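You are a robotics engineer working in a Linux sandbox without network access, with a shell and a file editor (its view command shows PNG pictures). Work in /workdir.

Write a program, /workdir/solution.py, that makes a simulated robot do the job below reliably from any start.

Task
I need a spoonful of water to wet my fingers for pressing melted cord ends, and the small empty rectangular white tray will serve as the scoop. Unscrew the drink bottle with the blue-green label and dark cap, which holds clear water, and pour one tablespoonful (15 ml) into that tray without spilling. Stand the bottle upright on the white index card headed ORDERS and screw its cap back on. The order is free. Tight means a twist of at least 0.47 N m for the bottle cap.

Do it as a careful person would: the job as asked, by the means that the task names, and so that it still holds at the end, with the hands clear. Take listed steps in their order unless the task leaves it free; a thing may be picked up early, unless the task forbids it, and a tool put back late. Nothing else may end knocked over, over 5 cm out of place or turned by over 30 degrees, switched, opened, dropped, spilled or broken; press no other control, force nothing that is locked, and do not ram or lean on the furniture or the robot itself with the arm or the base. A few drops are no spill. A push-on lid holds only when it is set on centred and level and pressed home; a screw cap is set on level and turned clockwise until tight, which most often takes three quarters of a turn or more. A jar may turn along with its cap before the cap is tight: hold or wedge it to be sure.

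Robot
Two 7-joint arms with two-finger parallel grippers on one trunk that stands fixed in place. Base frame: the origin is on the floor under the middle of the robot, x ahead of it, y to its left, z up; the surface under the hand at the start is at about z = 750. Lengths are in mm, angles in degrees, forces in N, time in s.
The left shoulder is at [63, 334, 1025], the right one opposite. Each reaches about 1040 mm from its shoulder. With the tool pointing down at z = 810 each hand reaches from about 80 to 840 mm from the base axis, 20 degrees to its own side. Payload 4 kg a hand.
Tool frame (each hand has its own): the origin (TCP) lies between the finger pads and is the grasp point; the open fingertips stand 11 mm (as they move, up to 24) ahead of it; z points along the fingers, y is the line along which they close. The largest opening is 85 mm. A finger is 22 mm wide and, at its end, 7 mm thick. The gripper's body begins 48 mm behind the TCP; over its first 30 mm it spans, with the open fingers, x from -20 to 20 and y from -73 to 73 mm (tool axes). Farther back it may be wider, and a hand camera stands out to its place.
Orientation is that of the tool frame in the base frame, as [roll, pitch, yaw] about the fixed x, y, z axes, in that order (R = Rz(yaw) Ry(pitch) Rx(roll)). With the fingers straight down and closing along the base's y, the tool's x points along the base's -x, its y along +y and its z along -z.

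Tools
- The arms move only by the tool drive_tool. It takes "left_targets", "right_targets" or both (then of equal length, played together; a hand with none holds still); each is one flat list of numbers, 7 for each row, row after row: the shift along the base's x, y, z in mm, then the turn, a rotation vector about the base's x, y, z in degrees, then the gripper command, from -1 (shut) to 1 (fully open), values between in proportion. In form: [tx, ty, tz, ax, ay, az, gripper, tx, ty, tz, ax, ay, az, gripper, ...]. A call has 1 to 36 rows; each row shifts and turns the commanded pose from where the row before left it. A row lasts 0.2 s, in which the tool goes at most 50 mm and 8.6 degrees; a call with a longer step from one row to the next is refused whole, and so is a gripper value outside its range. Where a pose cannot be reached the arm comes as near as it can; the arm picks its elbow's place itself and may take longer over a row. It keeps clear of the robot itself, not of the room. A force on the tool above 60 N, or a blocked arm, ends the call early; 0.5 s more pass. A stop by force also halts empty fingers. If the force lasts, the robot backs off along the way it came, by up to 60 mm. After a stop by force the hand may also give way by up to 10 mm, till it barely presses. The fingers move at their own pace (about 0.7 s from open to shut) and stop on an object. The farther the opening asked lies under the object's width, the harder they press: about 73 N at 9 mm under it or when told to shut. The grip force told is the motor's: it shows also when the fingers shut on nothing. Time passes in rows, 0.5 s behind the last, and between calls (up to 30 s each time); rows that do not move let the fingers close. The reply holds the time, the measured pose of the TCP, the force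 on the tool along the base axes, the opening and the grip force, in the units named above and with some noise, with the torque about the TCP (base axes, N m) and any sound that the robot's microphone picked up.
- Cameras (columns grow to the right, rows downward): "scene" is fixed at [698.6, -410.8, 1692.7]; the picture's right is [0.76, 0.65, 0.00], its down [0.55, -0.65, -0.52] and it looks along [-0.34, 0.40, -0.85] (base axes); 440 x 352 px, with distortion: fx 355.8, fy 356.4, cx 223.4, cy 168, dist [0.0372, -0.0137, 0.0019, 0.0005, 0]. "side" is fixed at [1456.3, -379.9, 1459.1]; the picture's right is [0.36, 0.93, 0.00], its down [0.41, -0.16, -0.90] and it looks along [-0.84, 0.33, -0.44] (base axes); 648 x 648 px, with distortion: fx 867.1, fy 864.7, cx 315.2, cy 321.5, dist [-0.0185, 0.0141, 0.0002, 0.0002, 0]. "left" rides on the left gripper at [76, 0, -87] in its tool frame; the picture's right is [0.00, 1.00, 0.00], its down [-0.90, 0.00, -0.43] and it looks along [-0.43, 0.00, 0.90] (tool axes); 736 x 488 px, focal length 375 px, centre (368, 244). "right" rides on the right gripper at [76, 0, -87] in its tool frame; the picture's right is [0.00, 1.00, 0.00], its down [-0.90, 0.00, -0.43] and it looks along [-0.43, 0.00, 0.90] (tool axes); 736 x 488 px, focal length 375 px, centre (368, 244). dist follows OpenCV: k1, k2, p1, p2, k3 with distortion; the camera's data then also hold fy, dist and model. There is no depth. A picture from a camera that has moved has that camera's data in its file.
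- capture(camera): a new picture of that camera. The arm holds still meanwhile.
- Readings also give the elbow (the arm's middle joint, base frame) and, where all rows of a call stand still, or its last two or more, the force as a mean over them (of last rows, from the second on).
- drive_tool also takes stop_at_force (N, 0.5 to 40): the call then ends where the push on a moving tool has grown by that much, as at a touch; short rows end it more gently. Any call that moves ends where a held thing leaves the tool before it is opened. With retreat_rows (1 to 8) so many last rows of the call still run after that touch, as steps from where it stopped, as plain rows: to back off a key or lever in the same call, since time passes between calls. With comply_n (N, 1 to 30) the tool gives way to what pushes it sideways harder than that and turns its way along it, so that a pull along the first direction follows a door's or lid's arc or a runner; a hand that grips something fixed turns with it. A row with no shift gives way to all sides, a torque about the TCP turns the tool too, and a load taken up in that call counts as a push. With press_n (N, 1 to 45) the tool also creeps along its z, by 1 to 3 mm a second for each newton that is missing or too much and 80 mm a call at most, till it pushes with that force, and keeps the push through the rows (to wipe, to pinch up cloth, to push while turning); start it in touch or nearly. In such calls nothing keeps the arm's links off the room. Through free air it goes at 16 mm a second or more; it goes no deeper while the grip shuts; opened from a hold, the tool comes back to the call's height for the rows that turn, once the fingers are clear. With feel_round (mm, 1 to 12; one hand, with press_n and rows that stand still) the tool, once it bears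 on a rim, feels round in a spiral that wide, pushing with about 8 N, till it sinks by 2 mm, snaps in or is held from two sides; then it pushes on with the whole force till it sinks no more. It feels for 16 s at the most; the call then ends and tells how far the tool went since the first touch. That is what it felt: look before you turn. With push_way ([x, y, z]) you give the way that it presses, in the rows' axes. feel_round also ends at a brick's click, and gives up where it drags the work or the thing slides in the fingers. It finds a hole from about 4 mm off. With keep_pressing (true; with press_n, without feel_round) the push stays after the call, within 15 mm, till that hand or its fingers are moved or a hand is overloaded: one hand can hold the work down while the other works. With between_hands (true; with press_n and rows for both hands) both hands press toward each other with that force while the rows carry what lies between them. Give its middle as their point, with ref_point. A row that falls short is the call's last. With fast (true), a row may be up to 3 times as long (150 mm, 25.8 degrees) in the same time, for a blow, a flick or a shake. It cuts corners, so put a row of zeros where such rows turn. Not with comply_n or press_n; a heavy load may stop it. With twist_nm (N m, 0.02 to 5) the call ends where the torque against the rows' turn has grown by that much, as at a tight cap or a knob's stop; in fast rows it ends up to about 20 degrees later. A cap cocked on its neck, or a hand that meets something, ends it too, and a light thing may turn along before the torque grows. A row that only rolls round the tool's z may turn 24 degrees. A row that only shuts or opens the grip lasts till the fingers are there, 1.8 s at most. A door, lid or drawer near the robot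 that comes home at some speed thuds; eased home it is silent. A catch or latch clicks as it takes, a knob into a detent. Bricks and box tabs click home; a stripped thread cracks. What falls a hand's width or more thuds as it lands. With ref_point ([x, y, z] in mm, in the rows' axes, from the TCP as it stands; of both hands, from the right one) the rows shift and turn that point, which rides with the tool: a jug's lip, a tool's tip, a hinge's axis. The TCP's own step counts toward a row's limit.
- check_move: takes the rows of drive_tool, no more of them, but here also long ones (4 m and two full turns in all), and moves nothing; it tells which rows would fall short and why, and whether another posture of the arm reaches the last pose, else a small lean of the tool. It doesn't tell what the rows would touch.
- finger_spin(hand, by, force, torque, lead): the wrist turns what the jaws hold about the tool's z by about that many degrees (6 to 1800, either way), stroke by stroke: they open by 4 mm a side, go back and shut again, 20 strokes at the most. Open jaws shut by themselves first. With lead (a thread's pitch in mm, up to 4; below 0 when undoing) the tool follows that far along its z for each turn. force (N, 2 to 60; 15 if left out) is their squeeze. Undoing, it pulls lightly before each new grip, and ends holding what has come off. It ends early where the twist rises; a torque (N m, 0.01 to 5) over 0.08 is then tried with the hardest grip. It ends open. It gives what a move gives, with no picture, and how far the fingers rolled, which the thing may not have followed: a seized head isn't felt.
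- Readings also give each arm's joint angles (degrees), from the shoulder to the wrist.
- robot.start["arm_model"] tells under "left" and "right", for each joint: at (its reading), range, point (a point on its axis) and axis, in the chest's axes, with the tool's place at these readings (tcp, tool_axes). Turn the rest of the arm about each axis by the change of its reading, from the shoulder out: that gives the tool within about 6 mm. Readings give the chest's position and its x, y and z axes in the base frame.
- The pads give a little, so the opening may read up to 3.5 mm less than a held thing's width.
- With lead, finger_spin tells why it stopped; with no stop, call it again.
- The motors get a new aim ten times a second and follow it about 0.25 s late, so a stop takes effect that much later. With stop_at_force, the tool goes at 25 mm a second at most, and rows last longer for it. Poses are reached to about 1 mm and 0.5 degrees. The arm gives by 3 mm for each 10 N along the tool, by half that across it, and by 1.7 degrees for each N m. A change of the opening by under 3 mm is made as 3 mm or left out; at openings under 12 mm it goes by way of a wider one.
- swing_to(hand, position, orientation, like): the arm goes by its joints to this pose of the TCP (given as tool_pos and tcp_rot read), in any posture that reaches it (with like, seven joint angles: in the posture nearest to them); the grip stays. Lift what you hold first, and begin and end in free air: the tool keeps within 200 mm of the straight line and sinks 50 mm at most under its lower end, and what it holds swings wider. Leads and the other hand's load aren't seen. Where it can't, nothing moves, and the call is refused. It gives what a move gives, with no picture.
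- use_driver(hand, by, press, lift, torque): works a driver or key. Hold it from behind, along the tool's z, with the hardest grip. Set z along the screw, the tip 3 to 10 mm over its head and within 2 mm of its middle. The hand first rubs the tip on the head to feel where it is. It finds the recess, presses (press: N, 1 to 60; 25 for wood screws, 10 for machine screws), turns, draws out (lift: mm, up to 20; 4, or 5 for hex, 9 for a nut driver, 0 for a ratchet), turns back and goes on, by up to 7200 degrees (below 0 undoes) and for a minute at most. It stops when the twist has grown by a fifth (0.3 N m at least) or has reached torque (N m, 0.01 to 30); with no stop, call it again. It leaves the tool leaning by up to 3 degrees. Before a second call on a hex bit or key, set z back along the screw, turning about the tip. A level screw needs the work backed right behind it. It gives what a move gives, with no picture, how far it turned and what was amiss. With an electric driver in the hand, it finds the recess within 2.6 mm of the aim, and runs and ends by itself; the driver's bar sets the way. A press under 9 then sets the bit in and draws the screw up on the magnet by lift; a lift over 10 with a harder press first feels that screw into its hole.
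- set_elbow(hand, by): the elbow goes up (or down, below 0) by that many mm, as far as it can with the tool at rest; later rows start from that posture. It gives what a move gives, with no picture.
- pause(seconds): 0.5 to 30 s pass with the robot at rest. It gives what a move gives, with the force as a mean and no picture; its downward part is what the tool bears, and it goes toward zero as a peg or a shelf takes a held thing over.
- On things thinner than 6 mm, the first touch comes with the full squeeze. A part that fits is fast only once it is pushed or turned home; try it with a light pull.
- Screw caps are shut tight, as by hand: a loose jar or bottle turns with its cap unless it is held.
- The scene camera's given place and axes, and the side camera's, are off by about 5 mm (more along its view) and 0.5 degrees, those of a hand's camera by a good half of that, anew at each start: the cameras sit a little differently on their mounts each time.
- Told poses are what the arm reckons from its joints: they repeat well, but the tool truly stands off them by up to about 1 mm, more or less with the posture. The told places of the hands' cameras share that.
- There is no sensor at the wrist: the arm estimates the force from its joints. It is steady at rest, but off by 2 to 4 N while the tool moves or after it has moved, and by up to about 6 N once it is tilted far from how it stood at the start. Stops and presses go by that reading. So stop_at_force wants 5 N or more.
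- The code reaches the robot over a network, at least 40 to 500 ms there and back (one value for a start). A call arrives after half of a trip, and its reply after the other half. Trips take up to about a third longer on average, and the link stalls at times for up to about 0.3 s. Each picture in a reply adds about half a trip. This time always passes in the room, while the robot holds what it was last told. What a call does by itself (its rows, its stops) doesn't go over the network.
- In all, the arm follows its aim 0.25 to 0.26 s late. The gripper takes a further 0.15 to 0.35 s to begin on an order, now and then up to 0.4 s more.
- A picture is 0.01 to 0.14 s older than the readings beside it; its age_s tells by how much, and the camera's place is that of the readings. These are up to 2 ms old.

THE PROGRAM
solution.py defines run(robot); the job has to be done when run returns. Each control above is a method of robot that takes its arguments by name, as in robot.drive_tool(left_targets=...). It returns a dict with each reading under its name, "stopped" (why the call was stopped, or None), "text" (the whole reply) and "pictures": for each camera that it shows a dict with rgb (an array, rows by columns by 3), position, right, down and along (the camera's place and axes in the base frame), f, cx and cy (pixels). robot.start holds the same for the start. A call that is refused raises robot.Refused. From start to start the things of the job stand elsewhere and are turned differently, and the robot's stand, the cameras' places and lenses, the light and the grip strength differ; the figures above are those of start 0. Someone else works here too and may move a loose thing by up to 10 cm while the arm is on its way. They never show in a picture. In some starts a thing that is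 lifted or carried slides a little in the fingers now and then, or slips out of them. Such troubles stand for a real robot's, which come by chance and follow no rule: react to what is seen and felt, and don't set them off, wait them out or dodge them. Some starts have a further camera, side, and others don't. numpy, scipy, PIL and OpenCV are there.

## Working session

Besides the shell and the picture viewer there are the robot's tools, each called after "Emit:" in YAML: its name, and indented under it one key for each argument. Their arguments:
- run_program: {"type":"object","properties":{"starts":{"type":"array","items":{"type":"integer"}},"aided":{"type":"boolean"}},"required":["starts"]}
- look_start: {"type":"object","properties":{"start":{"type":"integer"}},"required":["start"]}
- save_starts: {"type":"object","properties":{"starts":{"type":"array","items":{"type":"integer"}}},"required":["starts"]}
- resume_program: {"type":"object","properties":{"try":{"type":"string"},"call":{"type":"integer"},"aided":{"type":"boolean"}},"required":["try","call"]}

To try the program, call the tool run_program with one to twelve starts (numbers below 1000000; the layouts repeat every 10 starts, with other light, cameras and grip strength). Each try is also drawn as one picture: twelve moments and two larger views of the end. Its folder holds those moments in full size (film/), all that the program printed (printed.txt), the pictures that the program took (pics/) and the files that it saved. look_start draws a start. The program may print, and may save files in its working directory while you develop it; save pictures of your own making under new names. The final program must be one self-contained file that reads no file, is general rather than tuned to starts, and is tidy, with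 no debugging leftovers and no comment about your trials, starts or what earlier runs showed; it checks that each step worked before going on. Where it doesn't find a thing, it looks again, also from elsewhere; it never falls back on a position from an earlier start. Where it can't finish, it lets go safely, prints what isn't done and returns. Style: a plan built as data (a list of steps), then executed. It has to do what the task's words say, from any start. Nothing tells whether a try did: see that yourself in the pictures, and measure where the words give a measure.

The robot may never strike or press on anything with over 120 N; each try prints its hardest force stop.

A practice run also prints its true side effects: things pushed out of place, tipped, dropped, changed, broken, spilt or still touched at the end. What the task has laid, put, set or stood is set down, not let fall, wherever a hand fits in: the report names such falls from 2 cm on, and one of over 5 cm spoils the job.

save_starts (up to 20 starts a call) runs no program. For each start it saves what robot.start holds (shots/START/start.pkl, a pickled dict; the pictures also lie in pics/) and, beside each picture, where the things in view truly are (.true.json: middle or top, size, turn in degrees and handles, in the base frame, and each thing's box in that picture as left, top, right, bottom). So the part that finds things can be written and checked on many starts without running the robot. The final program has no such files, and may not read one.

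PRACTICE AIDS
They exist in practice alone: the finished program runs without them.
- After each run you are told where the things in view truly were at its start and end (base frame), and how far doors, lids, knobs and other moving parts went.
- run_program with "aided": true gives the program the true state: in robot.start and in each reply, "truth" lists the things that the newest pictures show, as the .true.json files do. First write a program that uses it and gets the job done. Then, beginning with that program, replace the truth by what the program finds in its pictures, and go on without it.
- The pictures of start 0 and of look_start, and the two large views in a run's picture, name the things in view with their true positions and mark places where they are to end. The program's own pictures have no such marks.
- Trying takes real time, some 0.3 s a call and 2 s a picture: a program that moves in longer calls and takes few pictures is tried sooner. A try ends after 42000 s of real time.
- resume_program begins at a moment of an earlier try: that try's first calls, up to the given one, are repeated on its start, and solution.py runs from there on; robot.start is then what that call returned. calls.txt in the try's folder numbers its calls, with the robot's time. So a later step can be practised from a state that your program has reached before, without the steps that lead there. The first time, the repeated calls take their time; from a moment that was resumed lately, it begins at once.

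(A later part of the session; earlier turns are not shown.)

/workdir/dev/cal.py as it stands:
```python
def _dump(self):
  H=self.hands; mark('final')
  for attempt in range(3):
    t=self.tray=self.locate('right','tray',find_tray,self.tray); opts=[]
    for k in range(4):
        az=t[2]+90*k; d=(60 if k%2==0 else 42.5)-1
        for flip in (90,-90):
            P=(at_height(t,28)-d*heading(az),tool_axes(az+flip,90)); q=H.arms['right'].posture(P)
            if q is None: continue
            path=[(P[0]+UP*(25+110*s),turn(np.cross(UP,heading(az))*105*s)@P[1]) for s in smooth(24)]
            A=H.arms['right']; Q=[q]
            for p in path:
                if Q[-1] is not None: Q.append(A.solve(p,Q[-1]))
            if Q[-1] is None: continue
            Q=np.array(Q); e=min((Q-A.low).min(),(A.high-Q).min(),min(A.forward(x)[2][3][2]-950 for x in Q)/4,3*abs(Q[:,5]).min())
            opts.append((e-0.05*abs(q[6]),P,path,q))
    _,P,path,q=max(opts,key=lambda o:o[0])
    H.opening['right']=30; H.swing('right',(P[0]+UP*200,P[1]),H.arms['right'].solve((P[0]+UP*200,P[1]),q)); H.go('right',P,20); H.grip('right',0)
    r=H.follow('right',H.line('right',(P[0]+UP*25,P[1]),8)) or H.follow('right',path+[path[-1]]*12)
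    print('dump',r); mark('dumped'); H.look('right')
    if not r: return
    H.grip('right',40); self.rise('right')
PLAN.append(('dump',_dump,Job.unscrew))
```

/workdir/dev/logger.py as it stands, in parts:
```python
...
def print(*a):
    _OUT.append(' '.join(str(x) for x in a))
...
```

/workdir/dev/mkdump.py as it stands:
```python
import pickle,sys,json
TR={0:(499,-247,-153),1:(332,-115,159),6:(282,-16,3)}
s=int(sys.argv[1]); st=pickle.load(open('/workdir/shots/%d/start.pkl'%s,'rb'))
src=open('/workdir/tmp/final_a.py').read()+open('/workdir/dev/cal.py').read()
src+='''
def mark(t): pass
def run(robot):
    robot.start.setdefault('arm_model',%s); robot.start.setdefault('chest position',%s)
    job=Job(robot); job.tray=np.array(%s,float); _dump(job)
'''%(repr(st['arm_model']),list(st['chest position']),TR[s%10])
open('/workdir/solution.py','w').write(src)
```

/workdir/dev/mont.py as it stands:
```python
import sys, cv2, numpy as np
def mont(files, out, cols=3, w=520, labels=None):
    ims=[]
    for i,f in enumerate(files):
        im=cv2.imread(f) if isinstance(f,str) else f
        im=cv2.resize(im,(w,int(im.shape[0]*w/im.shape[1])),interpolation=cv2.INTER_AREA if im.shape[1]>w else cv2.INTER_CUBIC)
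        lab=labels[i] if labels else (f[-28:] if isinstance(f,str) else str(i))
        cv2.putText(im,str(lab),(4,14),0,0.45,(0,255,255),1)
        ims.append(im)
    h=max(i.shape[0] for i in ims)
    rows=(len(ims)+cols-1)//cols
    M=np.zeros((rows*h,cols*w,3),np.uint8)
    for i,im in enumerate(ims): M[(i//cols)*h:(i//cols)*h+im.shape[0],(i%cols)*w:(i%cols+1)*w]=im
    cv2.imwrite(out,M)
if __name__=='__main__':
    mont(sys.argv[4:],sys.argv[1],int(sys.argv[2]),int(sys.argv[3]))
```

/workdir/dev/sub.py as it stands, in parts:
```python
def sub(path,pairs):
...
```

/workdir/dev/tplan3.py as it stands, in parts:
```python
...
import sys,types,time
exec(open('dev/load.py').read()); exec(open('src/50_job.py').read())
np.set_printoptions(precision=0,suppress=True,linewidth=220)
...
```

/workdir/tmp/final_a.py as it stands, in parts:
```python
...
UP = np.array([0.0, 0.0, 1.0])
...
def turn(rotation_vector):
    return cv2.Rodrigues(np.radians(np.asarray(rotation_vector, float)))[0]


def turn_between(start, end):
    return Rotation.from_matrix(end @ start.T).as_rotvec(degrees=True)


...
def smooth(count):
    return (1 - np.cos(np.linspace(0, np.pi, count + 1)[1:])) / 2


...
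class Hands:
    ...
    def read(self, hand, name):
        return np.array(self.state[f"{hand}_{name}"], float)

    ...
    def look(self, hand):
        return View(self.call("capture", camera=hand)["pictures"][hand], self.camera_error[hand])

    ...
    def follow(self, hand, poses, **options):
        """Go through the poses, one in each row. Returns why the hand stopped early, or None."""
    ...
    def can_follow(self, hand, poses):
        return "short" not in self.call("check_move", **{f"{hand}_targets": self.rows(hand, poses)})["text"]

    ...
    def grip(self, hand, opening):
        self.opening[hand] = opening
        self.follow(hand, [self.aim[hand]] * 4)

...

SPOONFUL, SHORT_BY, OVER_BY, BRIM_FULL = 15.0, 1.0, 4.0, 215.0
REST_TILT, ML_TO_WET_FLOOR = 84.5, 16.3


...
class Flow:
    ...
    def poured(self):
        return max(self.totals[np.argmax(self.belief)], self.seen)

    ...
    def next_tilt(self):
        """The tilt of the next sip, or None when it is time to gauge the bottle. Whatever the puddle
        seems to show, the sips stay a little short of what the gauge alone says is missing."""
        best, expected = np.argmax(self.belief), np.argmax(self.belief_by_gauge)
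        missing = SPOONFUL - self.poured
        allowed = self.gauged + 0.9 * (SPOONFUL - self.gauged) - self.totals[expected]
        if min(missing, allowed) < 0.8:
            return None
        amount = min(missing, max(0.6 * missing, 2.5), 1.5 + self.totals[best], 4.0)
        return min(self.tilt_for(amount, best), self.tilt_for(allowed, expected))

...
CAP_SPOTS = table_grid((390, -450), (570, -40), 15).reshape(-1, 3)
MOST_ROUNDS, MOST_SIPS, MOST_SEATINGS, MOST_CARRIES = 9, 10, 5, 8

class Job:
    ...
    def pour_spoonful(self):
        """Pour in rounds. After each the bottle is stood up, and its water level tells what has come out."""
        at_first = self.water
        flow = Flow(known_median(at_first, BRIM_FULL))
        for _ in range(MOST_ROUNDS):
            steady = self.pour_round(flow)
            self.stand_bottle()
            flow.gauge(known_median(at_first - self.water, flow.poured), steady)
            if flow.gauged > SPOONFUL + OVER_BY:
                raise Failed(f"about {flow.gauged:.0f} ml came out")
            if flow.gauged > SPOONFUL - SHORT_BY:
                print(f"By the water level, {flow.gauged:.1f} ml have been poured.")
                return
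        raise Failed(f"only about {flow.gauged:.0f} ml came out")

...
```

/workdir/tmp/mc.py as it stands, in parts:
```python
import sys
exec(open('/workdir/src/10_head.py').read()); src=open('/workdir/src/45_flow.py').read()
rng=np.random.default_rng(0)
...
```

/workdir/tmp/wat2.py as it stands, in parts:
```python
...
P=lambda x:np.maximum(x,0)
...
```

View /workdir/tmp/dumped.png

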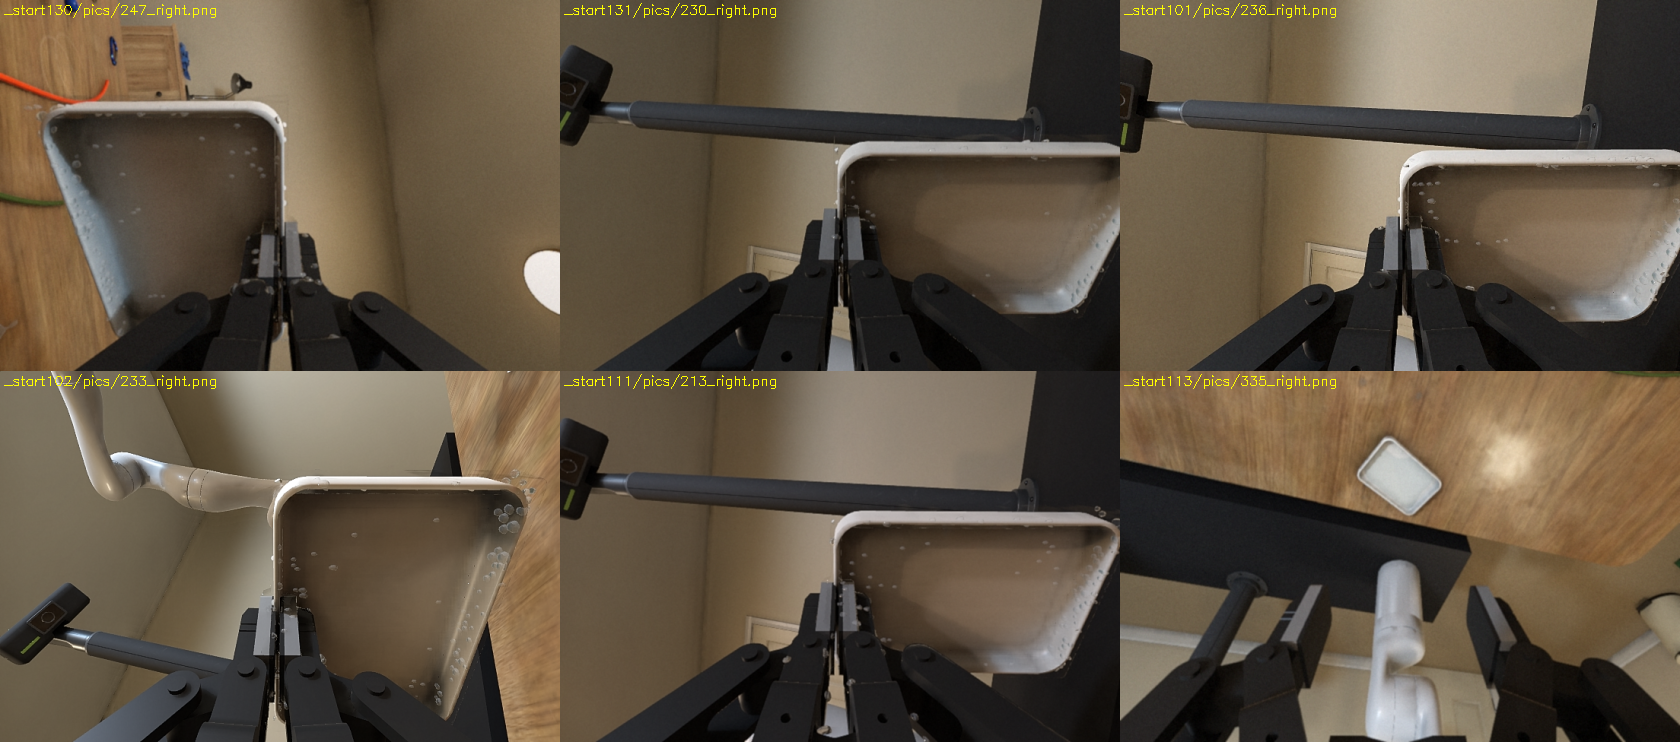

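```bash
cd /workdir && python3 - <<'E'
s=open('dev/cal.py').read()
s=s.replace("""    if not r: return
""","""    if not r:
        p,a=H.aim['right']; ax=turn_between(P[1],a); ax/=np.linalg.norm(ax)
        for extra in (30,15):
            more=[(p+UP*20*s,turn(ax*extra*s)@a) for s in smooth(10)]
            if H.can_follow('right',more): print('more',extra,H.follow('right',more)); break
        p,a=H.aim['right']
        for k in range(2): print('shake',H.follow('right',[(p+UP*z,a) for z in (0,100,100,0,0)*4]+[(p,a)]*6,fast=True))
        H.look('right'); return
""")
open('dev/cal.py','w').write(s)
E
python3 dev/mkdump.py 131
```

```text
(no output)
```

Emit:
resume_program:
  try: "026_start131"
  call: 188

```text
start 131: the program ran to its end; ended at 444 s after 14 calls; force stops 0; side effects: bead tray tipped; spilled 14 ml or g; bead tray was pushed out of place; bead tray is still touched; something was spilt; picture: runs/031_start131/film.png
truly, at the start (base frame, mm): sports drink bottle middle [520.0, 50.0, 852.0], turned -57.0 degrees; bead tray middle [332.0, -115.0, 759.0], turned 159.0 degrees; index card middle [452.0, 343.0, 751.0], turned -115.0 degrees; bottle cap middle [520.0, 50.0, 950.0], turned -57.0 degrees; paracord middle [630.0, 53.0, 753.0]
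truly, at the end (base frame, mm): sports drink bottle middle [453.0, 341.0, 854.0], turned -32.0 degrees; bead tray middle [247.0, -80.0, 893.0], turned -23.0 degrees; index card middle [452.0, 343.0, 751.0], turned -115.0 degrees; bottle cap middle [453.0, 341.0, 952.0], turned -121.0 degrees; paracord offcut middle [566.0, 426.0, 752.0]; paracord middle [630.0, 53.0, 753.0]
dump None
more 30 stopped in row 6 (right hand): the arm was blocked (forearm on something outside); the commanded pose is now the measured one
shake stopped in row 16 (right hand): the arm was blocked; the commanded pose is now the measured one
shake stopped in row 11 (right hand): the arm was blocked; the commanded pose is now the measured one
```

```bash
cd /workdir && cp tmp/final_a.py solution.py; d=$(ls -d runs/* | tail -1); python3 dev/mont.py tmp/dumped.png 2 640 $(ls $d/pics/*_right.png | tail -2)
```

```text
(no output)
```

View /workdir/tmp/dumped.png

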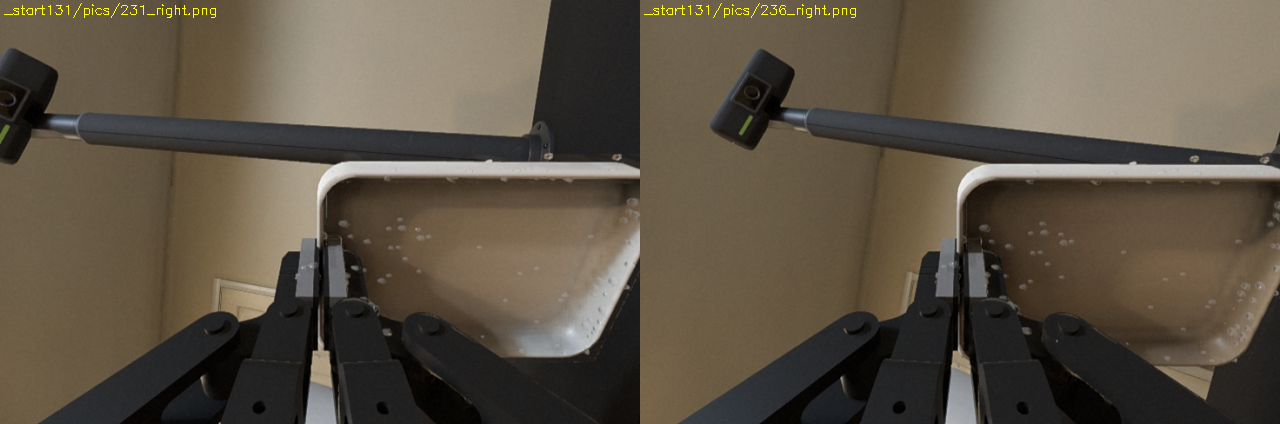

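```bash
cd /workdir && python3 - <<'E'
import sys; sys.path.insert(0,'dev')
from sub import sub
sub('dev/cal.py',[(("    if not r:\n","    H.grip('right',40)"),"    if not r: return\n")])
sub('src/45_flow.py',[
('''SPOONFUL, SHORT_BY, OVER_BY, BRIM_FULL = 15.0, 1.0, 4.0, 215.0
REST_TILT, ML_TO_WET_FLOOR = 84.5, 16.3
''','''# Drops that cling to the bottle's wall are missing from its level, but do not reach the tray.
SPOONFUL, CLINGING = 15.0, 0.6
TO_POUR, SHORT_BY, OVER_BY, BRIM_FULL = SPOONFUL + CLINGING, 1.0, 4.0, 215.0
REST_TILT, ML_TO_WET_FLOOR = 84.5, 16.3
'''),
("missing = SPOONFUL - self.poured","missing = TO_POUR - self.poured"),
("0.9 * (SPOONFUL - self.gauged)","0.9 * (TO_POUR - self.gauged)")])
sub('src/50_job.py',[
("MOST_CARRIES = 9, 10, 5, 8","MOST_CARRIES = 15, 10, 5, 10"),
('''            if flow.gauged > SPOONFUL + OVER_BY:''','''            if flow.gauged > TO_POUR + OVER_BY:'''),
('''            if flow.gauged > SPOONFUL - SHORT_BY:
                print(f"By the water level, {flow.gauged:.1f} ml have been poured.")''','''            if flow.gauged > TO_POUR - SHORT_BY:
                print(f"By the water level, {flow.gauged - CLINGING:.1f} ml are in the tray.")''')])
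E
dev/build.sh; cp solution.py tmp/final_b.py; diff tmp/final_a.py tmp/final_b.py; dev/build.sh dev/cal.py dev/trace.py dev/logger.py
```

```text
952c952,954
< SPOONFUL, SHORT_BY, OVER_BY, BRIM_FULL = 15.0, 1.0, 4.0, 215.0
---
> # Drops that cling to the bottle's wall are missing from its level, but do not reach the tray.
> SPOONFUL, CLINGING = 15.0, 0.6
> TO_POUR, SHORT_BY, OVER_BY, BRIM_FULL = SPOONFUL + CLINGING, 1.0, 4.0, 215.0
991,992c993,994
<         missing = SPOONFUL - self.poured
<         allowed = self.gauged + 0.9 * (SPOONFUL - self.gauged) - self.totals[expected]
---
>         missing = TO_POUR - self.poured
>         allowed = self.gauged + 0.9 * (TO_POUR - self.gauged) - self.totals[expected]
1027c1029
< MOST_ROUNDS, MOST_SIPS, MOST_SEATINGS, MOST_CARRIES = 9, 10, 5, 8
---
> MOST_ROUNDS, MOST_SIPS, MOST_SEATINGS, MOST_CARRIES = 15, 10, 5, 10
1489c1491
<             if flow.gauged > SPOONFUL + OVER_BY:
---
>             if flow.gauged > TO_POUR + OVER_BY:
1491,1492c1493,1494
<             if flow.gauged > SPOONFUL - SHORT_BY:
<                 print(f"By the water level, {flow.gauged:.1f} ml have been poured.")
---
>             if flow.gauged > TO_POUR - SHORT_BY:
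>                 print(f"By the water level, {flow.gauged - CLINGING:.1f} ml are in the tray.")
```

Emit:
run_program:
  starts: [142,143,144,145,146,147,148,149,150,151]
  aided: true

```text
start 142: the program ran to its end; ended at 545 s after 243 calls; force stops 0; side effects: bead tray tipped; spilled 14 ml or g; bead tray was pushed out of place; bead tray is still touched; something was spilt; picture: runs/032_start142/film.png
truly, at the start (base frame, mm): sports drink bottle middle [501.0, 56.0, 852.0], turned 73.0 degrees; bead tray middle [423.0, -96.0, 759.0], turned 31.0 degrees; index card middle [416.0, 293.0, 751.0], turned -145.0 degrees; bottle cap middle [501.0, 56.0, 950.0], turned 73.0 degrees; shaker lid middle [627.0, 185.0, 831.0], turned -52.0 degrees; pepper dial middle [626.0, 186.0, 830.0], turned to 90.0 degrees (shut 0.0, open 90.0)
truly, at the end (base frame, mm): sports drink bottle middle [418.0, 292.0, 854.0], turned 111.0 degrees; bead tray middle [387.0, -36.0, 878.0], turned 31.0 degrees; index card middle [416.0, 293.0, 751.0], turned -145.0 degrees; bottle cap middle [418.0, 292.0, 952.0], turned 8.0 degrees; paracord middle [580.0, 103.0, 753.0]; left sunglasses arm middle [696.0, -24.0, 773.0], turned to -0.0 degrees (shut 0.0, open 82.0); shaker lid middle [656.0, 148.0, 831.0], turned -70.0 degrees; salt dial middle [657.0, 148.0, 830.0], turned to 0.0 degrees (shut 0.0, open 90.0); shaker lid middle [627.0, 185.0, 831.0], turned -52.0 degrees; pepper dial middle [626.0, 186.0, 830.0], turned to 90.0 degrees (shut 0.0, open 90.0); right sunglasses arm middle [711.0, -144.0, 773.0], turned to 0.0 degrees (shut 0.0, open 90.0); salt shaker middle [656.0, 148.0, 791.0], turned -70.0 degrees; pepper shaker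 middle [627.0, 185.0, 791.0], turned -52.0 degrees; paracord offcut middle [516.0, 476.0, 752.0]; beaded sleeve middle [674.0, -301.0, 758.0], turned 130.0 degrees; gas lever middle [698.0, -271.0, 758.0], slid to -0.0 (shut 0.0, open 3.0)
truly, parts that move: pepper dial turns from 0 (shut) to 90 (open) degrees: 90 at the start, 90 to 90 on the way, 90 at the end; salt dial turns from 0 (shut) to 90 (open) degrees: 0 at the start, 0 to 0 on the way, 0 at the end; right sunglasses arm turns from 0 (shut) to 90 (open) degrees: 0 at the start, 0 to 0 on the way, 0 at the end; left sunglasses arm turns from 0 (shut) to 82 (open) degrees: -0 at the start, -0 to -0 on the way, -0 at the end; gas lever slides from 0 (shut) to 3 (open) mm: -0 at the start, -0 to -0 on the way, -0 at the end; spark wheel turns from 0 (shut) to 360 (open) degrees: 0 at the start, 0 to 0 on the way, 0 at the end

start 143: the program ran to its end; ended at 562 s after 279 calls; force stops 0; side effects: none; picture: runs/032_start143/film.png
truly, at the start (base frame, mm): sports drink bottle middle [490.0, -19.0, 852.0], turned 40.0 degrees; bead tray middle [295.0, -270.0, 759.0], turned 64.0 degrees; index card middle [370.0, 280.0, 751.0], turned -89.0 degrees; bottle cap middle [490.0, -19.0, 950.0], turned 40.0 degrees
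truly, at the end (base frame, mm): sports drink bottle middle [368.0, 280.0, 854.0], turned 72.0 degrees; bead tray middle [295.0, -270.0, 759.0], turned 64.0 degrees; index card middle [370.0, 280.0, 751.0], turned -89.0 degrees; bottle cap middle [368.0, 280.0, 952.0], turned -18.0 degrees; paracord offcut middle [516.0, 476.0, 752.0]; shaker lid middle [627.0, 185.0, 831.0], turned -52.0 degrees; pepper dial middle [626.0, 186.0, 830.0], turned to 90.0 degrees (shut 0.0, open 90.0)
truly, parts that move: pepper dial turns from 0 (shut) to 90 (open) degrees: 90 at the start, 90 to 90 on the way, 90 at the end; salt dial turns from 0 (shut) to 90 (open) degrees: 0 at the start, 0 to 0 on the way, 0 at the end; right sunglasses arm turns from 0 (shut) to 90 (open) degrees: 0 at the start, 0 to 0 on the way, 0 at the end; left sunglasses arm turns from 0 (shut) to 82 (open) degrees: -0 at the start, -0 to -0 on the way, -0 at the end; gas lever slides from 0 (shut) to 3 (open) mm: -0 at the start, -0 to -0 on the way, -0 at the end; spark wheel turns from 0 (shut) to 360 (open) degrees: 0 at the start, 0 to 0 on the way, 0 at the end

start 144: the program ran to its end; ended at 520 s after 213 calls; force stops 0; side effects: bead tray tipped; spilled 15 ml or g; bead tray was pushed out of place; bead tray is still touched; something was spilt; picture: runs/032_start144/film.png
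truly, at the start (base frame, mm): sports drink bottle middle [532.0, -56.0, 852.0], turned -63.0 degrees; bead tray middle [515.0, -226.0, 759.0], turned -42.0 degrees; index card middle [367.0, 30.0, 751.0], turned -113.0 degrees; bottle cap middle [532.0, -56.0, 950.0], turned -63.0 degrees; shaker lid middle [677.0, 135.0, 831.0], turned -52.0 degrees; pepper dial middle [676.0, 136.0, 830.0], turned to 90.0 degrees (shut 0.0, open 90.0); shaker lid middle [706.0, 98.0, 831.0], turned -70.0 degrees; salt dial middle [707.0, 98.0, 830.0], turned to 0.0 degrees (shut 0.0, open 90.0); pepper shaker middle [677.0, 135.0, 791.0], turned -52.0 degrees; paracord middle [630.0, 53.0, 753.0]; salt shaker middle [706.0, 98.0, 791.0], turned -70.0 degrees
truly, at the end (base frame, mm): sports drink bottle middle [366.0, 31.0, 854.0], turned -69.0 degrees; bead tray middle [584.0, -288.0, 863.0], turned 138.0 degrees; index card middle [367.0, 30.0, 751.0], turned -113.0 degrees; paracord middle [653.0, -415.0, 753.0]; beaded sleeve middle [724.0, -351.0, 758.0], turned 130.0 degrees; lighter middle [729.0, -347.0, 758.0], turned 130.0 degrees; spark wheel middle [755.0, -322.0, 758.0], turned to 0.0 degrees (shut 0.0, open 360.0); right sunglasses arm middle [761.0, -194.0, 773.0], turned to 0.0 degrees (shut 0.0, open 90.0); left sunglasses arm middle [746.0, -74.0, 773.0], turned to -0.0 degrees (shut 0.0, open 82.0); sunglasses middle [820.0, -124.0, 771.0], turned -82.0 degrees; paracord offcut middle [571.0, -556.0, 752.0]; bottle cap middle [902.0, -190.0, 950.0], turned -80.0 degrees; bottle cap middle [366.0, 31.0, 952.0], turned -160.0 degrees; candle lid middle [800.0, -500.0, 791.0], turned -90.0 degrees; sports drink bottle middle [902.0, -190.0, 852.0], turned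 -80.0 degrees; paracord middle [630.0, 53.0, 753.0]
truly, parts that move: pepper dial turns from 0 (shut) to 90 (open) degrees: 90 at the start, 90 to 90 on the way, 90 at the end; salt dial turns from 0 (shut) to 90 (open) degrees: 0 at the start, 0 to 0 on the way, 0 at the end; left sunglasses arm turns from 0 (shut) to 82 (open) degrees: -0 at the start, -0 to -0 on the way, -0 at the end; right sunglasses arm turns from 0 (shut) to 90 (open) degrees: 0 at the start, 0 to 0 on the way, 0 at the end; gas lever slides from 0 (shut) to 3 (open) mm: -0 at the start, -0 to -0 on the way, -0 at the end; spark wheel turns from 0 (shut) to 360 (open) degrees: 0 at the start, 0 to 0 on the way, 0 at the end

start 145: the program ran to its end; ended at 438 s after 212 calls; force stops 0; side effects: bead tray tipped; spilled 14 ml or g; bead tray was pushed out of place; bead tray is still touched; something was spilt; picture: runs/032_start145/film.png
truly, at the start (base frame, mm): sports drink bottle middle [511.0, -101.0, 852.0], turned -177.0 degrees; bead tray middle [468.0, -304.0, 759.0], turned -167.0 degrees; index card middle [420.0, 321.0, 751.0], turned 84.0 degrees; bottle cap middle [511.0, -101.0, 950.0], turned -177.0 degrees; shaker lid middle [627.0, 135.0, 831.0], turned -52.0 degrees; pepper dial middle [626.0, 136.0, 830.0], turned to 90.0 degrees (shut 0.0, open 90.0); shaker lid middle [656.0, 98.0, 831.0], turned -70.0 degrees; salt dial middle [657.0, 98.0, 830.0], turned to 0.0 degrees (shut 0.0, open 90.0); pepper shaker middle [627.0, 135.0, 791.0], turned -52.0 degrees; salt shaker middle [656.0, 98.0, 791.0], turned -70.0 degrees; paracord middle [580.0, 53.0, 753.0]
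truly, at the end (base frame, mm): sports drink bottle middle [420.0, 321.0, 854.0], turned -145.0 degrees; bead tray middle [486.0, -378.0, 881.0], turned -166.0 degrees; index card middle [420.0, 321.0, 751.0], turned 84.0 degrees; bottle cap middle [420.0, 321.0, 952.0], turned 130.0 degrees; paracord middle [603.0, -415.0, 753.0]; beaded sleeve middle [674.0, -351.0, 758.0], turned 130.0 degrees; lighter middle [679.0, -347.0, 758.0], turned 130.0 degrees; paracord offcut middle [521.0, -556.0, 752.0]; right sunglasses arm middle [711.0, -194.0, 773.0], turned to 0.0 degrees (shut 0.0, open 90.0); left sunglasses arm middle [696.0, -74.0, 773.0], turned to -0.0 degrees (shut 0.0, open 82.0); paracord offcut middle [516.0, 426.0, 752.0]; sunglasses middle [770.0, -124.0, 771.0], turned -82.0 degrees; bottle cap middle [852.0, -190.0, 950.0], turned -80.0 degrees; sports drink bottle middle [852.0, -190.0, 852.0], turned -80.0 degrees; paracord middle [580.0, 53.0, 753.0]
truly, parts that move: pepper dial turns from 0 (shut) to 90 (open) degrees: 90 at the start, 90 to 90 on the way, 90 at the end; salt dial turns from 0 (shut) to 90 (open) degrees: 0 at the start, 0 to 0 on the way, 0 at the end; left sunglasses arm turns from 0 (shut) to 82 (open) degrees: -0 at the start, -0 to -0 on the way, -0 at the end; right sunglasses arm turns from 0 (shut) to 90 (open) degrees: 0 at the start, 0 to 0 on the way, 0 at the end; gas lever slides from 0 (shut) to 3 (open) mm: -0 at the start, -0 to -0 on the way, -0 at the end; spark wheel turns from 0 (shut) to 360 (open) degrees: 0 at the start, 0 to 0 on the way, 0 at the end

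start 146: the program ran to its end; ended at 499 s after 231 calls; force stops 0; side effects: bead tray tipped; spilled 14 ml or g; bead tray was pushed out of place; bead tray is still touched; something was spilt; picture: runs/032_start146/film.png
truly, at the start (base frame, mm): sports drink bottle middle [496.0, 129.0, 852.0], turned 72.0 degrees; bead tray middle [282.0, -16.0, 759.0], turned 3.0 degrees; index card middle [310.0, 253.0, 751.0], turned -27.0 degrees; bottle cap middle [496.0, 129.0, 950.0], turned 72.0 degrees; shaker lid middle [627.0, 185.0, 831.0], turned -52.0 degrees; pepper dial middle [626.0, 186.0, 830.0], turned to 90.0 degrees (shut 0.0, open 90.0)
truly, at the end (base frame, mm): sports drink bottle middle [309.0, 251.0, 854.0], turned 72.0 degrees; bead tray middle [191.0, -21.0, 862.0], turned -178.0 degrees; index card middle [310.0, 253.0, 751.0], turned -27.0 degrees; bottle cap middle [309.0, 251.0, 952.0], turned -17.0 degrees; paracord offcut middle [516.0, 476.0, 752.0]; paracord middle [580.0, 103.0, 753.0]; shaker lid middle [627.0, 185.0, 831.0], turned -52.0 degrees; pepper dial middle [626.0, 186.0, 830.0], turned to 90.0 degrees (shut 0.0, open 90.0)
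truly, parts that move: pepper dial turns from 0 (shut) to 90 (open) degrees: 90 at the start, 90 to 90 on the way, 90 at the end; salt dial turns from 0 (shut) to 90 (open) degrees: 0 at the start, 0 to 0 on the way, 0 at the end; right sunglasses arm turns from 0 (shut) to 90 (open) degrees: 0 at the start, 0 to 0 on the way, 0 at the end; left sunglasses arm turns from 0 (shut) to 82 (open) degrees: -0 at the start, -0 to -0 on the way, -0 at the end; spark wheel turns from 0 (shut) to 360 (open) degrees: 0 at the start, 0 to 0 on the way, 0 at the end

start 147: the program ran to its end; ended at 646 s after 283 calls; force stops 0; side effects: bead tray tipped; spilled 15 ml or g; bead tray was pushed out of place; bead tray is still touched; something was spilt; picture: runs/032_start147/film.png
truly, at the start (base frame, mm): sports drink bottle middle [540.0, 141.0, 852.0], turned 52.0 degrees; bead tray middle [378.0, 26.0, 759.0], turned 139.0 degrees; index card middle [415.0, 443.0, 751.0], turned -132.0 degrees; bottle cap middle [540.0, 141.0, 950.0], turned 52.0 degrees; paracord offcut middle [566.0, 526.0, 752.0]; shaker lid middle [676.0, 236.0, 831.0], turned -52.0 degrees; pepper dial middle [676.0, 236.0, 830.0], turned to 90.0 degrees (shut 0.0, open 90.0)
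truly, at the end (base frame, mm): sports drink bottle middle [417.0, 439.0, 854.0], turned 111.0 degrees; bead tray middle [447.0, -35.0, 862.0], turned -42.0 degrees; index card middle [415.0, 443.0, 751.0], turned -132.0 degrees; bottle cap middle [417.0, 439.0, 952.0], turned -15.0 degrees; paracord middle [630.0, 153.0, 753.0]; left sunglasses arm middle [746.0, 27.0, 773.0], turned to -0.0 degrees (shut 0.0, open 82.0); shaker lid middle [706.0, 198.0, 831.0], turned -70.0 degrees; salt dial middle [707.0, 198.0, 830.0], turned to 0.0 degrees (shut 0.0, open 90.0); shaker lid middle [676.0, 236.0, 831.0], turned -52.0 degrees; pepper dial middle [676.0, 236.0, 830.0], turned to 90.0 degrees (shut 0.0, open 90.0); right sunglasses arm middle [761.0, -94.0, 773.0], turned to 0.0 degrees (shut 0.0, open 90.0); salt shaker middle [706.0, 198.0, 791.0], turned -70.0 degrees; pepper shaker middle [676.0, 236.0, 791.0], turned -52.0 degrees; paracord middle [653.0, -315.0, 753.0]; beaded sleeve middle [725.0, -251.0, 758.0], turned 130.0 degrees; paracord offcut middle [566.0, 526.0, 752.0]
truly, parts that move: pepper dial turns from 0 (shut) to 90 (open) degrees: 90 at the start, 90 to 90 on the way, 90 at the end; salt dial turns from 0 (shut) to 90 (open) degrees: 0 at the start, 0 to 0 on the way, 0 at the end; left sunglasses arm turns from 0 (shut) to 82 (open) degrees: -0 at the start, -0 to -0 on the way, -0 at the end; right sunglasses arm turns from 0 (shut) to 90 (open) degrees: 0 at the start, 0 to 0 on the way, 0 at the end

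start 148: the program ran to its end; ended at 568 s after 232 calls; force stops 0; side effects: bead tray tipped; spilled 14 ml or g; bead tray was pushed out of place; bead tray is still touched; something was spilt; picture: runs/032_start148/film.png
truly, at the start (base frame, mm): sports drink bottle middle [542.0, -49.0, 852.0], turned 158.0 degrees; bead tray middle [333.0, -198.0, 759.0], turned -173.0 degrees; index card middle [459.0, 321.0, 751.0], turned -60.0 degrees; bottle cap middle [542.0, -49.0, 950.0], turned 158.0 degrees
truly, at the end (base frame, mm): sports drink bottle middle [459.0, 317.0, 854.0], turned -164.0 degrees; bead tray middle [341.0, -268.0, 879.0], turned -174.0 degrees; index card middle [459.0, 321.0, 751.0], turned -60.0 degrees; bottle cap middle [459.0, 317.0, 952.0], turned 104.0 degrees; paracord middle [653.0, -415.0, 753.0]; paracord offcut middle [566.0, 426.0, 752.0]; paracord offcut middle [571.0, -556.0, 752.0]; paracord middle [630.0, 53.0, 753.0]; right sunglasses arm middle [761.0, -194.0, 773.0], turned to 0.0 degrees (shut 0.0, open 90.0)
truly, parts that move: pepper dial turns from 0 (shut) to 90 (open) degrees: 90 at the start, 90 to 90 on the way, 90 at the end; salt dial turns from 0 (shut) to 90 (open) degrees: 0 at the start, 0 to 0 on the way, 0 at the end; left sunglasses arm turns from 0 (shut) to 82 (open) degrees: -0 at the start, -0 to -0 on the way, -0 at the end; right sunglasses arm turns from 0 (shut) to 90 (open) degrees: 0 at the start, 0 to 0 on the way, 0 at the end; gas lever slides from 0 (shut) to 3 (open) mm: -0 at the start, -0 to -0 on the way, -0 at the end; spark wheel turns from 0 (shut) to 360 (open) degrees: 0 at the start, 0 to 0 on the way, 0 at the end

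start 149: the program ran to its end; ended at 514 s after 221 calls; force stops 0; side effects: bead tray tipped; spilled 16 ml or g; bead tray was pushed out of place; bead tray is still touched; something was spilt; picture: runs/032_start149/film.png
truly, at the start (base frame, mm): sports drink bottle middle [494.0, 22.0, 852.0], turned 161.0 degrees; bead tray middle [474.0, -124.0, 759.0], turned 72.0 degrees; index card middle [286.0, 25.0, 751.0], turned 105.0 degrees; bottle cap middle [494.0, 22.0, 950.0], turned 161.0 degrees; paracord middle [603.0, -365.0, 753.0]; beaded sleeve middle [674.0, -301.0, 758.0], turned 130.0 degrees; lighter middle [679.0, -297.0, 758.0], turned 130.0 degrees; right sunglasses arm middle [711.0, -144.0, 773.0], turned to 0.0 degrees (shut 0.0, open 90.0); shaker lid middle [627.0, 185.0, 831.0], turned -52.0 degrees; pepper dial middle [626.0, 186.0, 830.0], turned to 90.0 degrees (shut 0.0, open 90.0)
truly, at the end (base frame, mm): sports drink bottle middle [287.0, 26.0, 854.0], turned 146.0 degrees; bead tray middle [543.0, -146.0, 879.0], turned 72.0 degrees; index card middle [286.0, 25.0, 751.0], turned 105.0 degrees; right sunglasses arm middle [711.0, -144.0, 773.0], turned to 0.0 degrees (shut 0.0, open 90.0); left sunglasses arm middle [696.0, -24.0, 773.0], turned to -0.0 degrees (shut 0.0, open 82.0); beaded sleeve middle [674.0, -301.0, 758.0], turned 130.0 degrees; bottle cap middle [287.0, 26.0, 952.0], turned 52.0 degrees; paracord middle [603.0, -365.0, 753.0]; paracord middle [580.0, 103.0, 753.0]; sunglasses middle [770.0, -74.0, 771.0], turned -82.0 degrees; shaker lid middle [656.0, 148.0, 831.0], turned -70.0 degrees; salt dial middle [657.0, 148.0, 830.0], turned to 0.0 degrees (shut 0.0, open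 90.0); bottle cap middle [852.0, -140.0, 950.0], turned -80.0 degrees; salt shaker middle [656.0, 148.0, 791.0], turned -70.0 degrees; sports drink bottle middle [852.0, -140.0, 852.0], turned -80.0 degrees; shaker lid middle [627.0, 185.0, 831.0], turned -52.0 degrees
truly, parts that move: right sunglasses arm turns from 0 (shut) to 90 (open) degrees: 0 at the start, 0 to 0 on the way, 0 at the end; pepper dial turns from 0 (shut) to 90 (open) degrees: 90 at the start, 90 to 90 on the way, 90 at the end; salt dial turns from 0 (shut) to 90 (open) degrees: 0 at the start, 0 to 0 on the way, 0 at the end; left sunglasses arm turns from 0 (shut) to 82 (open) degrees: -0 at the start, -0 to -0 on the way, -0 at the end; gas lever slides from 0 (shut) to 3 (open) mm: -0 at the start, -0 to -0 on the way, -0 at the end; spark wheel turns from 0 (shut) to 360 (open) degrees: 0 at the start, 0 to 0 on the way, 0 at the end

start 150: the program ran to its end; ended at 503 s after 244 calls; force stops 0; side effects: bead tray tipped; spilled 16 ml or g; bead tray was pushed out of place; bead tray is still touched; something was spilt; picture: runs/032_start150/film.png
truly, at the start (base frame, mm): sports drink bottle middle [522.0, -91.0, 852.0], turned 133.0 degrees; bead tray middle [499.0, -247.0, 759.0], turned -153.0 degrees; index card middle [421.0, 361.0, 751.0], turned -162.0 degrees; bottle cap middle [522.0, -91.0, 950.0], turned 133.0 degrees; shaker lid middle [676.0, 186.0, 831.0], turned -52.0 degrees; pepper dial middle [676.0, 186.0, 830.0], turned to 90.0 degrees (shut 0.0, open 90.0); shaker lid middle [706.0, 148.0, 831.0], turned -70.0 degrees; salt dial middle [707.0, 148.0, 830.0], turned to 0.0 degrees (shut 0.0, open 90.0); pepper shaker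 middle [676.0, 186.0, 791.0], turned -52.0 degrees; paracord middle [630.0, 103.0, 753.0]; salt shaker middle [706.0, 148.0, 791.0], turned -70.0 degrees
truly, at the end (base frame, mm): sports drink bottle middle [417.0, 361.0, 854.0], turned -176.0 degrees; bead tray middle [531.0, -310.0, 879.0], turned -153.0 degrees; index card middle [421.0, 361.0, 751.0], turned -162.0 degrees; bottle cap middle [417.0, 361.0, 952.0], turned 89.0 degrees; paracord middle [653.0, -365.0, 753.0]; beaded sleeve middle [725.0, -301.0, 758.0], turned 130.0 degrees; lighter middle [729.0, -297.0, 758.0], turned 130.0 degrees; gas lever middle [748.0, -271.0, 758.0], slid to -0.0 (shut 0.0, open 3.0); paracord offcut middle [571.0, -506.0, 752.0]; spark wheel middle [755.0, -272.0, 758.0], turned to 0.0 degrees (shut 0.0, open 360.0); right sunglasses arm middle [761.0, -144.0, 773.0], turned to 0.0 degrees (shut 0.0, open 90.0); candle lid middle [800.0, -450.0, 791.0], turned -90.0 degrees; candle tin middle [800.0, -450.0, 771.0], turned -90.0 degrees; left sunglasses arm middle [746.0, -23.0, 773.0], turned to -0.0 degrees (shut 0.0, open 82.0); sunglasses middle [820.0, -74.0, 771.0], turned -82.0 degrees; paracord offcut middle [566.0, 476.0, 752.0]
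truly, parts that move: pepper dial turns from 0 (shut) to 90 (open) degrees: 90 at the start, 90 to 90 on the way, 90 at the end; salt dial turns from 0 (shut) to 90 (open) degrees: 0 at the start, 0 to 0 on the way, 0 at the end; right sunglasses arm turns from 0 (shut) to 90 (open) degrees: 0 at the start, 0 to 0 on the way, 0 at the end; left sunglasses arm turns from 0 (shut) to 82 (open) degrees: -0 at the start, -0 to -0 on the way, -0 at the end; gas lever slides from 0 (shut) to 3 (open) mm: -0 at the start, -0 to -0 on the way, -0 at the end; spark wheel turns from 0 (shut) to 360 (open) degrees: 0 at the start, 0 to 0 on the way, 0 at the end

start 151: the program ran to its end; ended at 442 s after 197 calls; force stops 0; side effects: bead tray tipped; spilled 15 ml or g; bead tray was pushed out of place; bead tray is still touched; something was spilt; picture: runs/032_start151/film.png
truly, at the start (base frame, mm): sports drink bottle middle [520.0, 50.0, 852.0], turned -57.0 degrees; bead tray middle [332.0, -115.0, 759.0], turned 159.0 degrees; index card middle [452.0, 343.0, 751.0], turned -115.0 degrees; bottle cap middle [520.0, 50.0, 950.0], turned -57.0 degrees; paracord middle [630.0, 53.0, 753.0]
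truly, at the end (base frame, mm): sports drink bottle middle [449.0, 343.0, 854.0], turned -31.0 degrees; bead tray middle [246.0, -82.0, 862.0], turned -21.0 degrees; index card middle [452.0, 343.0, 751.0], turned -115.0 degrees; bottle cap middle [449.0, 343.0, 952.0], turned -121.0 degrees; paracord offcut middle [566.0, 426.0, 752.0]; paracord middle [630.0, 53.0, 753.0]
truly, parts that move: pepper dial turns from 0 (shut) to 90 (open) degrees: 90 at the start, 90 to 90 on the way, 90 at the end; salt dial turns from 0 (shut) to 90 (open) degrees: 0 at the start, 0 to 0 on the way, 0 at the end; left sunglasses arm turns from 0 (shut) to 82 (open) degrees: -0 at the start, -0 to -0 on the way, -0 at the end; right sunglasses arm turns from 0 (shut) to 90 (open) degrees: 0 at the start, 0 to 0 on the way, 0 at the end; spark wheel turns from 0 (shut) to 360 (open) degrees: 0 at the start, 0 to 0 on the way, 0 at the end
```

```bash
cd /workdir && cp tmp/final_a.py solution.py; for d in runs/032_*; do echo "$d $(grep GAUGE $d/out.txt | awk '{printf "%s%s ", $2, ($6=="True"?"":"!")}') $(grep -c '^  sip' $d/out.txt) sips $(grep -E 'Not done|^dump [^t]' $d/out.txt | cut -c1-90 | tr '\n' ';')"; done
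```

```text
runs/032_start142 13.2 14.1! 15.1  7 sips dump None;
runs/032_start143 11.0 13.6 14.1 14.8  9 sips Not done: dump: max() iterable argument is empty;
runs/032_start144 13.6 15.6  6 sips dump None;
runs/032_start145 15.4  5 sips dump None;
runs/032_start146 11.5 14.8  7 sips dump None;
runs/032_start147 9.3! 9.3! 14.9!  5 sips dump None;
runs/032_start148 7.4 15.0  6 sips dump None;
runs/032_start149 8.9 15.4  7 sips dump None;
runs/032_start150 10.0 16.0  6 sips dump None;
runs/032_start151 15.6  5 sips dump None;
```

```bash
cd /workdir && ls && ls runs | tail -20 && diff tmp/final_a.py tmp/final_b.py; cmp solution.py tmp/final_a.py; wc -l tmp/final_b.py
```

```text
dev
pics
runs
shots
solution.py
src
start0
tmp
026_start136
026_start137
026_start138
026_start139
026_start140
026_start141
028_start130
029_start130
030_start131
031_start131
032_start142
032_start143
032_start144
032_start145
032_start146
032_start147
032_start148
032_start149
032_start150
032_start151
952c952,954
< SPOONFUL, SHORT_BY, OVER_BY, BRIM_FULL = 15.0, 1.0, 4.0, 215.0
---
> # Drops that cling to the bottle's wall are missing from its level, but do not reach the tray.
> SPOONFUL, CLINGING = 15.0, 0.6
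> TO_POUR, SHORT_BY, OVER_BY, BRIM_FULL = SPOONFUL + CLINGING, 1.0, 4.0, 215.0
991,992c993,994
<         missing = SPOONFUL - self.poured
<         allowed = self.gauged + 0.9 * (SPOONFUL - self.gauged) - self.totals[expected]
---
>         missing = TO_POUR - self.poured
>         allowed = self.gauged + 0.9 * (TO_POUR - self.gauged) - self.totals[expected]
1027c1029
< MOST_ROUNDS, MOST_SIPS, MOST_SEATINGS, MOST_CARRIES = 9, 10, 5, 8
---
> MOST_ROUNDS, MOST_SIPS, MOST_SEATINGS, MOST_CARRIES = 15, 10, 5, 10
1489c1491
<             if flow.gauged > SPOONFUL + OVER_BY:
---
>             if flow.gauged > TO_POUR + OVER_BY:
1491,1492c1493,1494
<             if flow.gauged > SPOONFUL - SHORT_BY:
<                 print(f"By the water level, {flow.gauged:.1f} ml have been poured.")
---
>             if flow.gauged > TO_POUR - SHORT_BY:
>                 print(f"By the water level, {flow.gauged - CLINGING:.1f} ml are in the tray.")
1585 tmp/final_b.py
```

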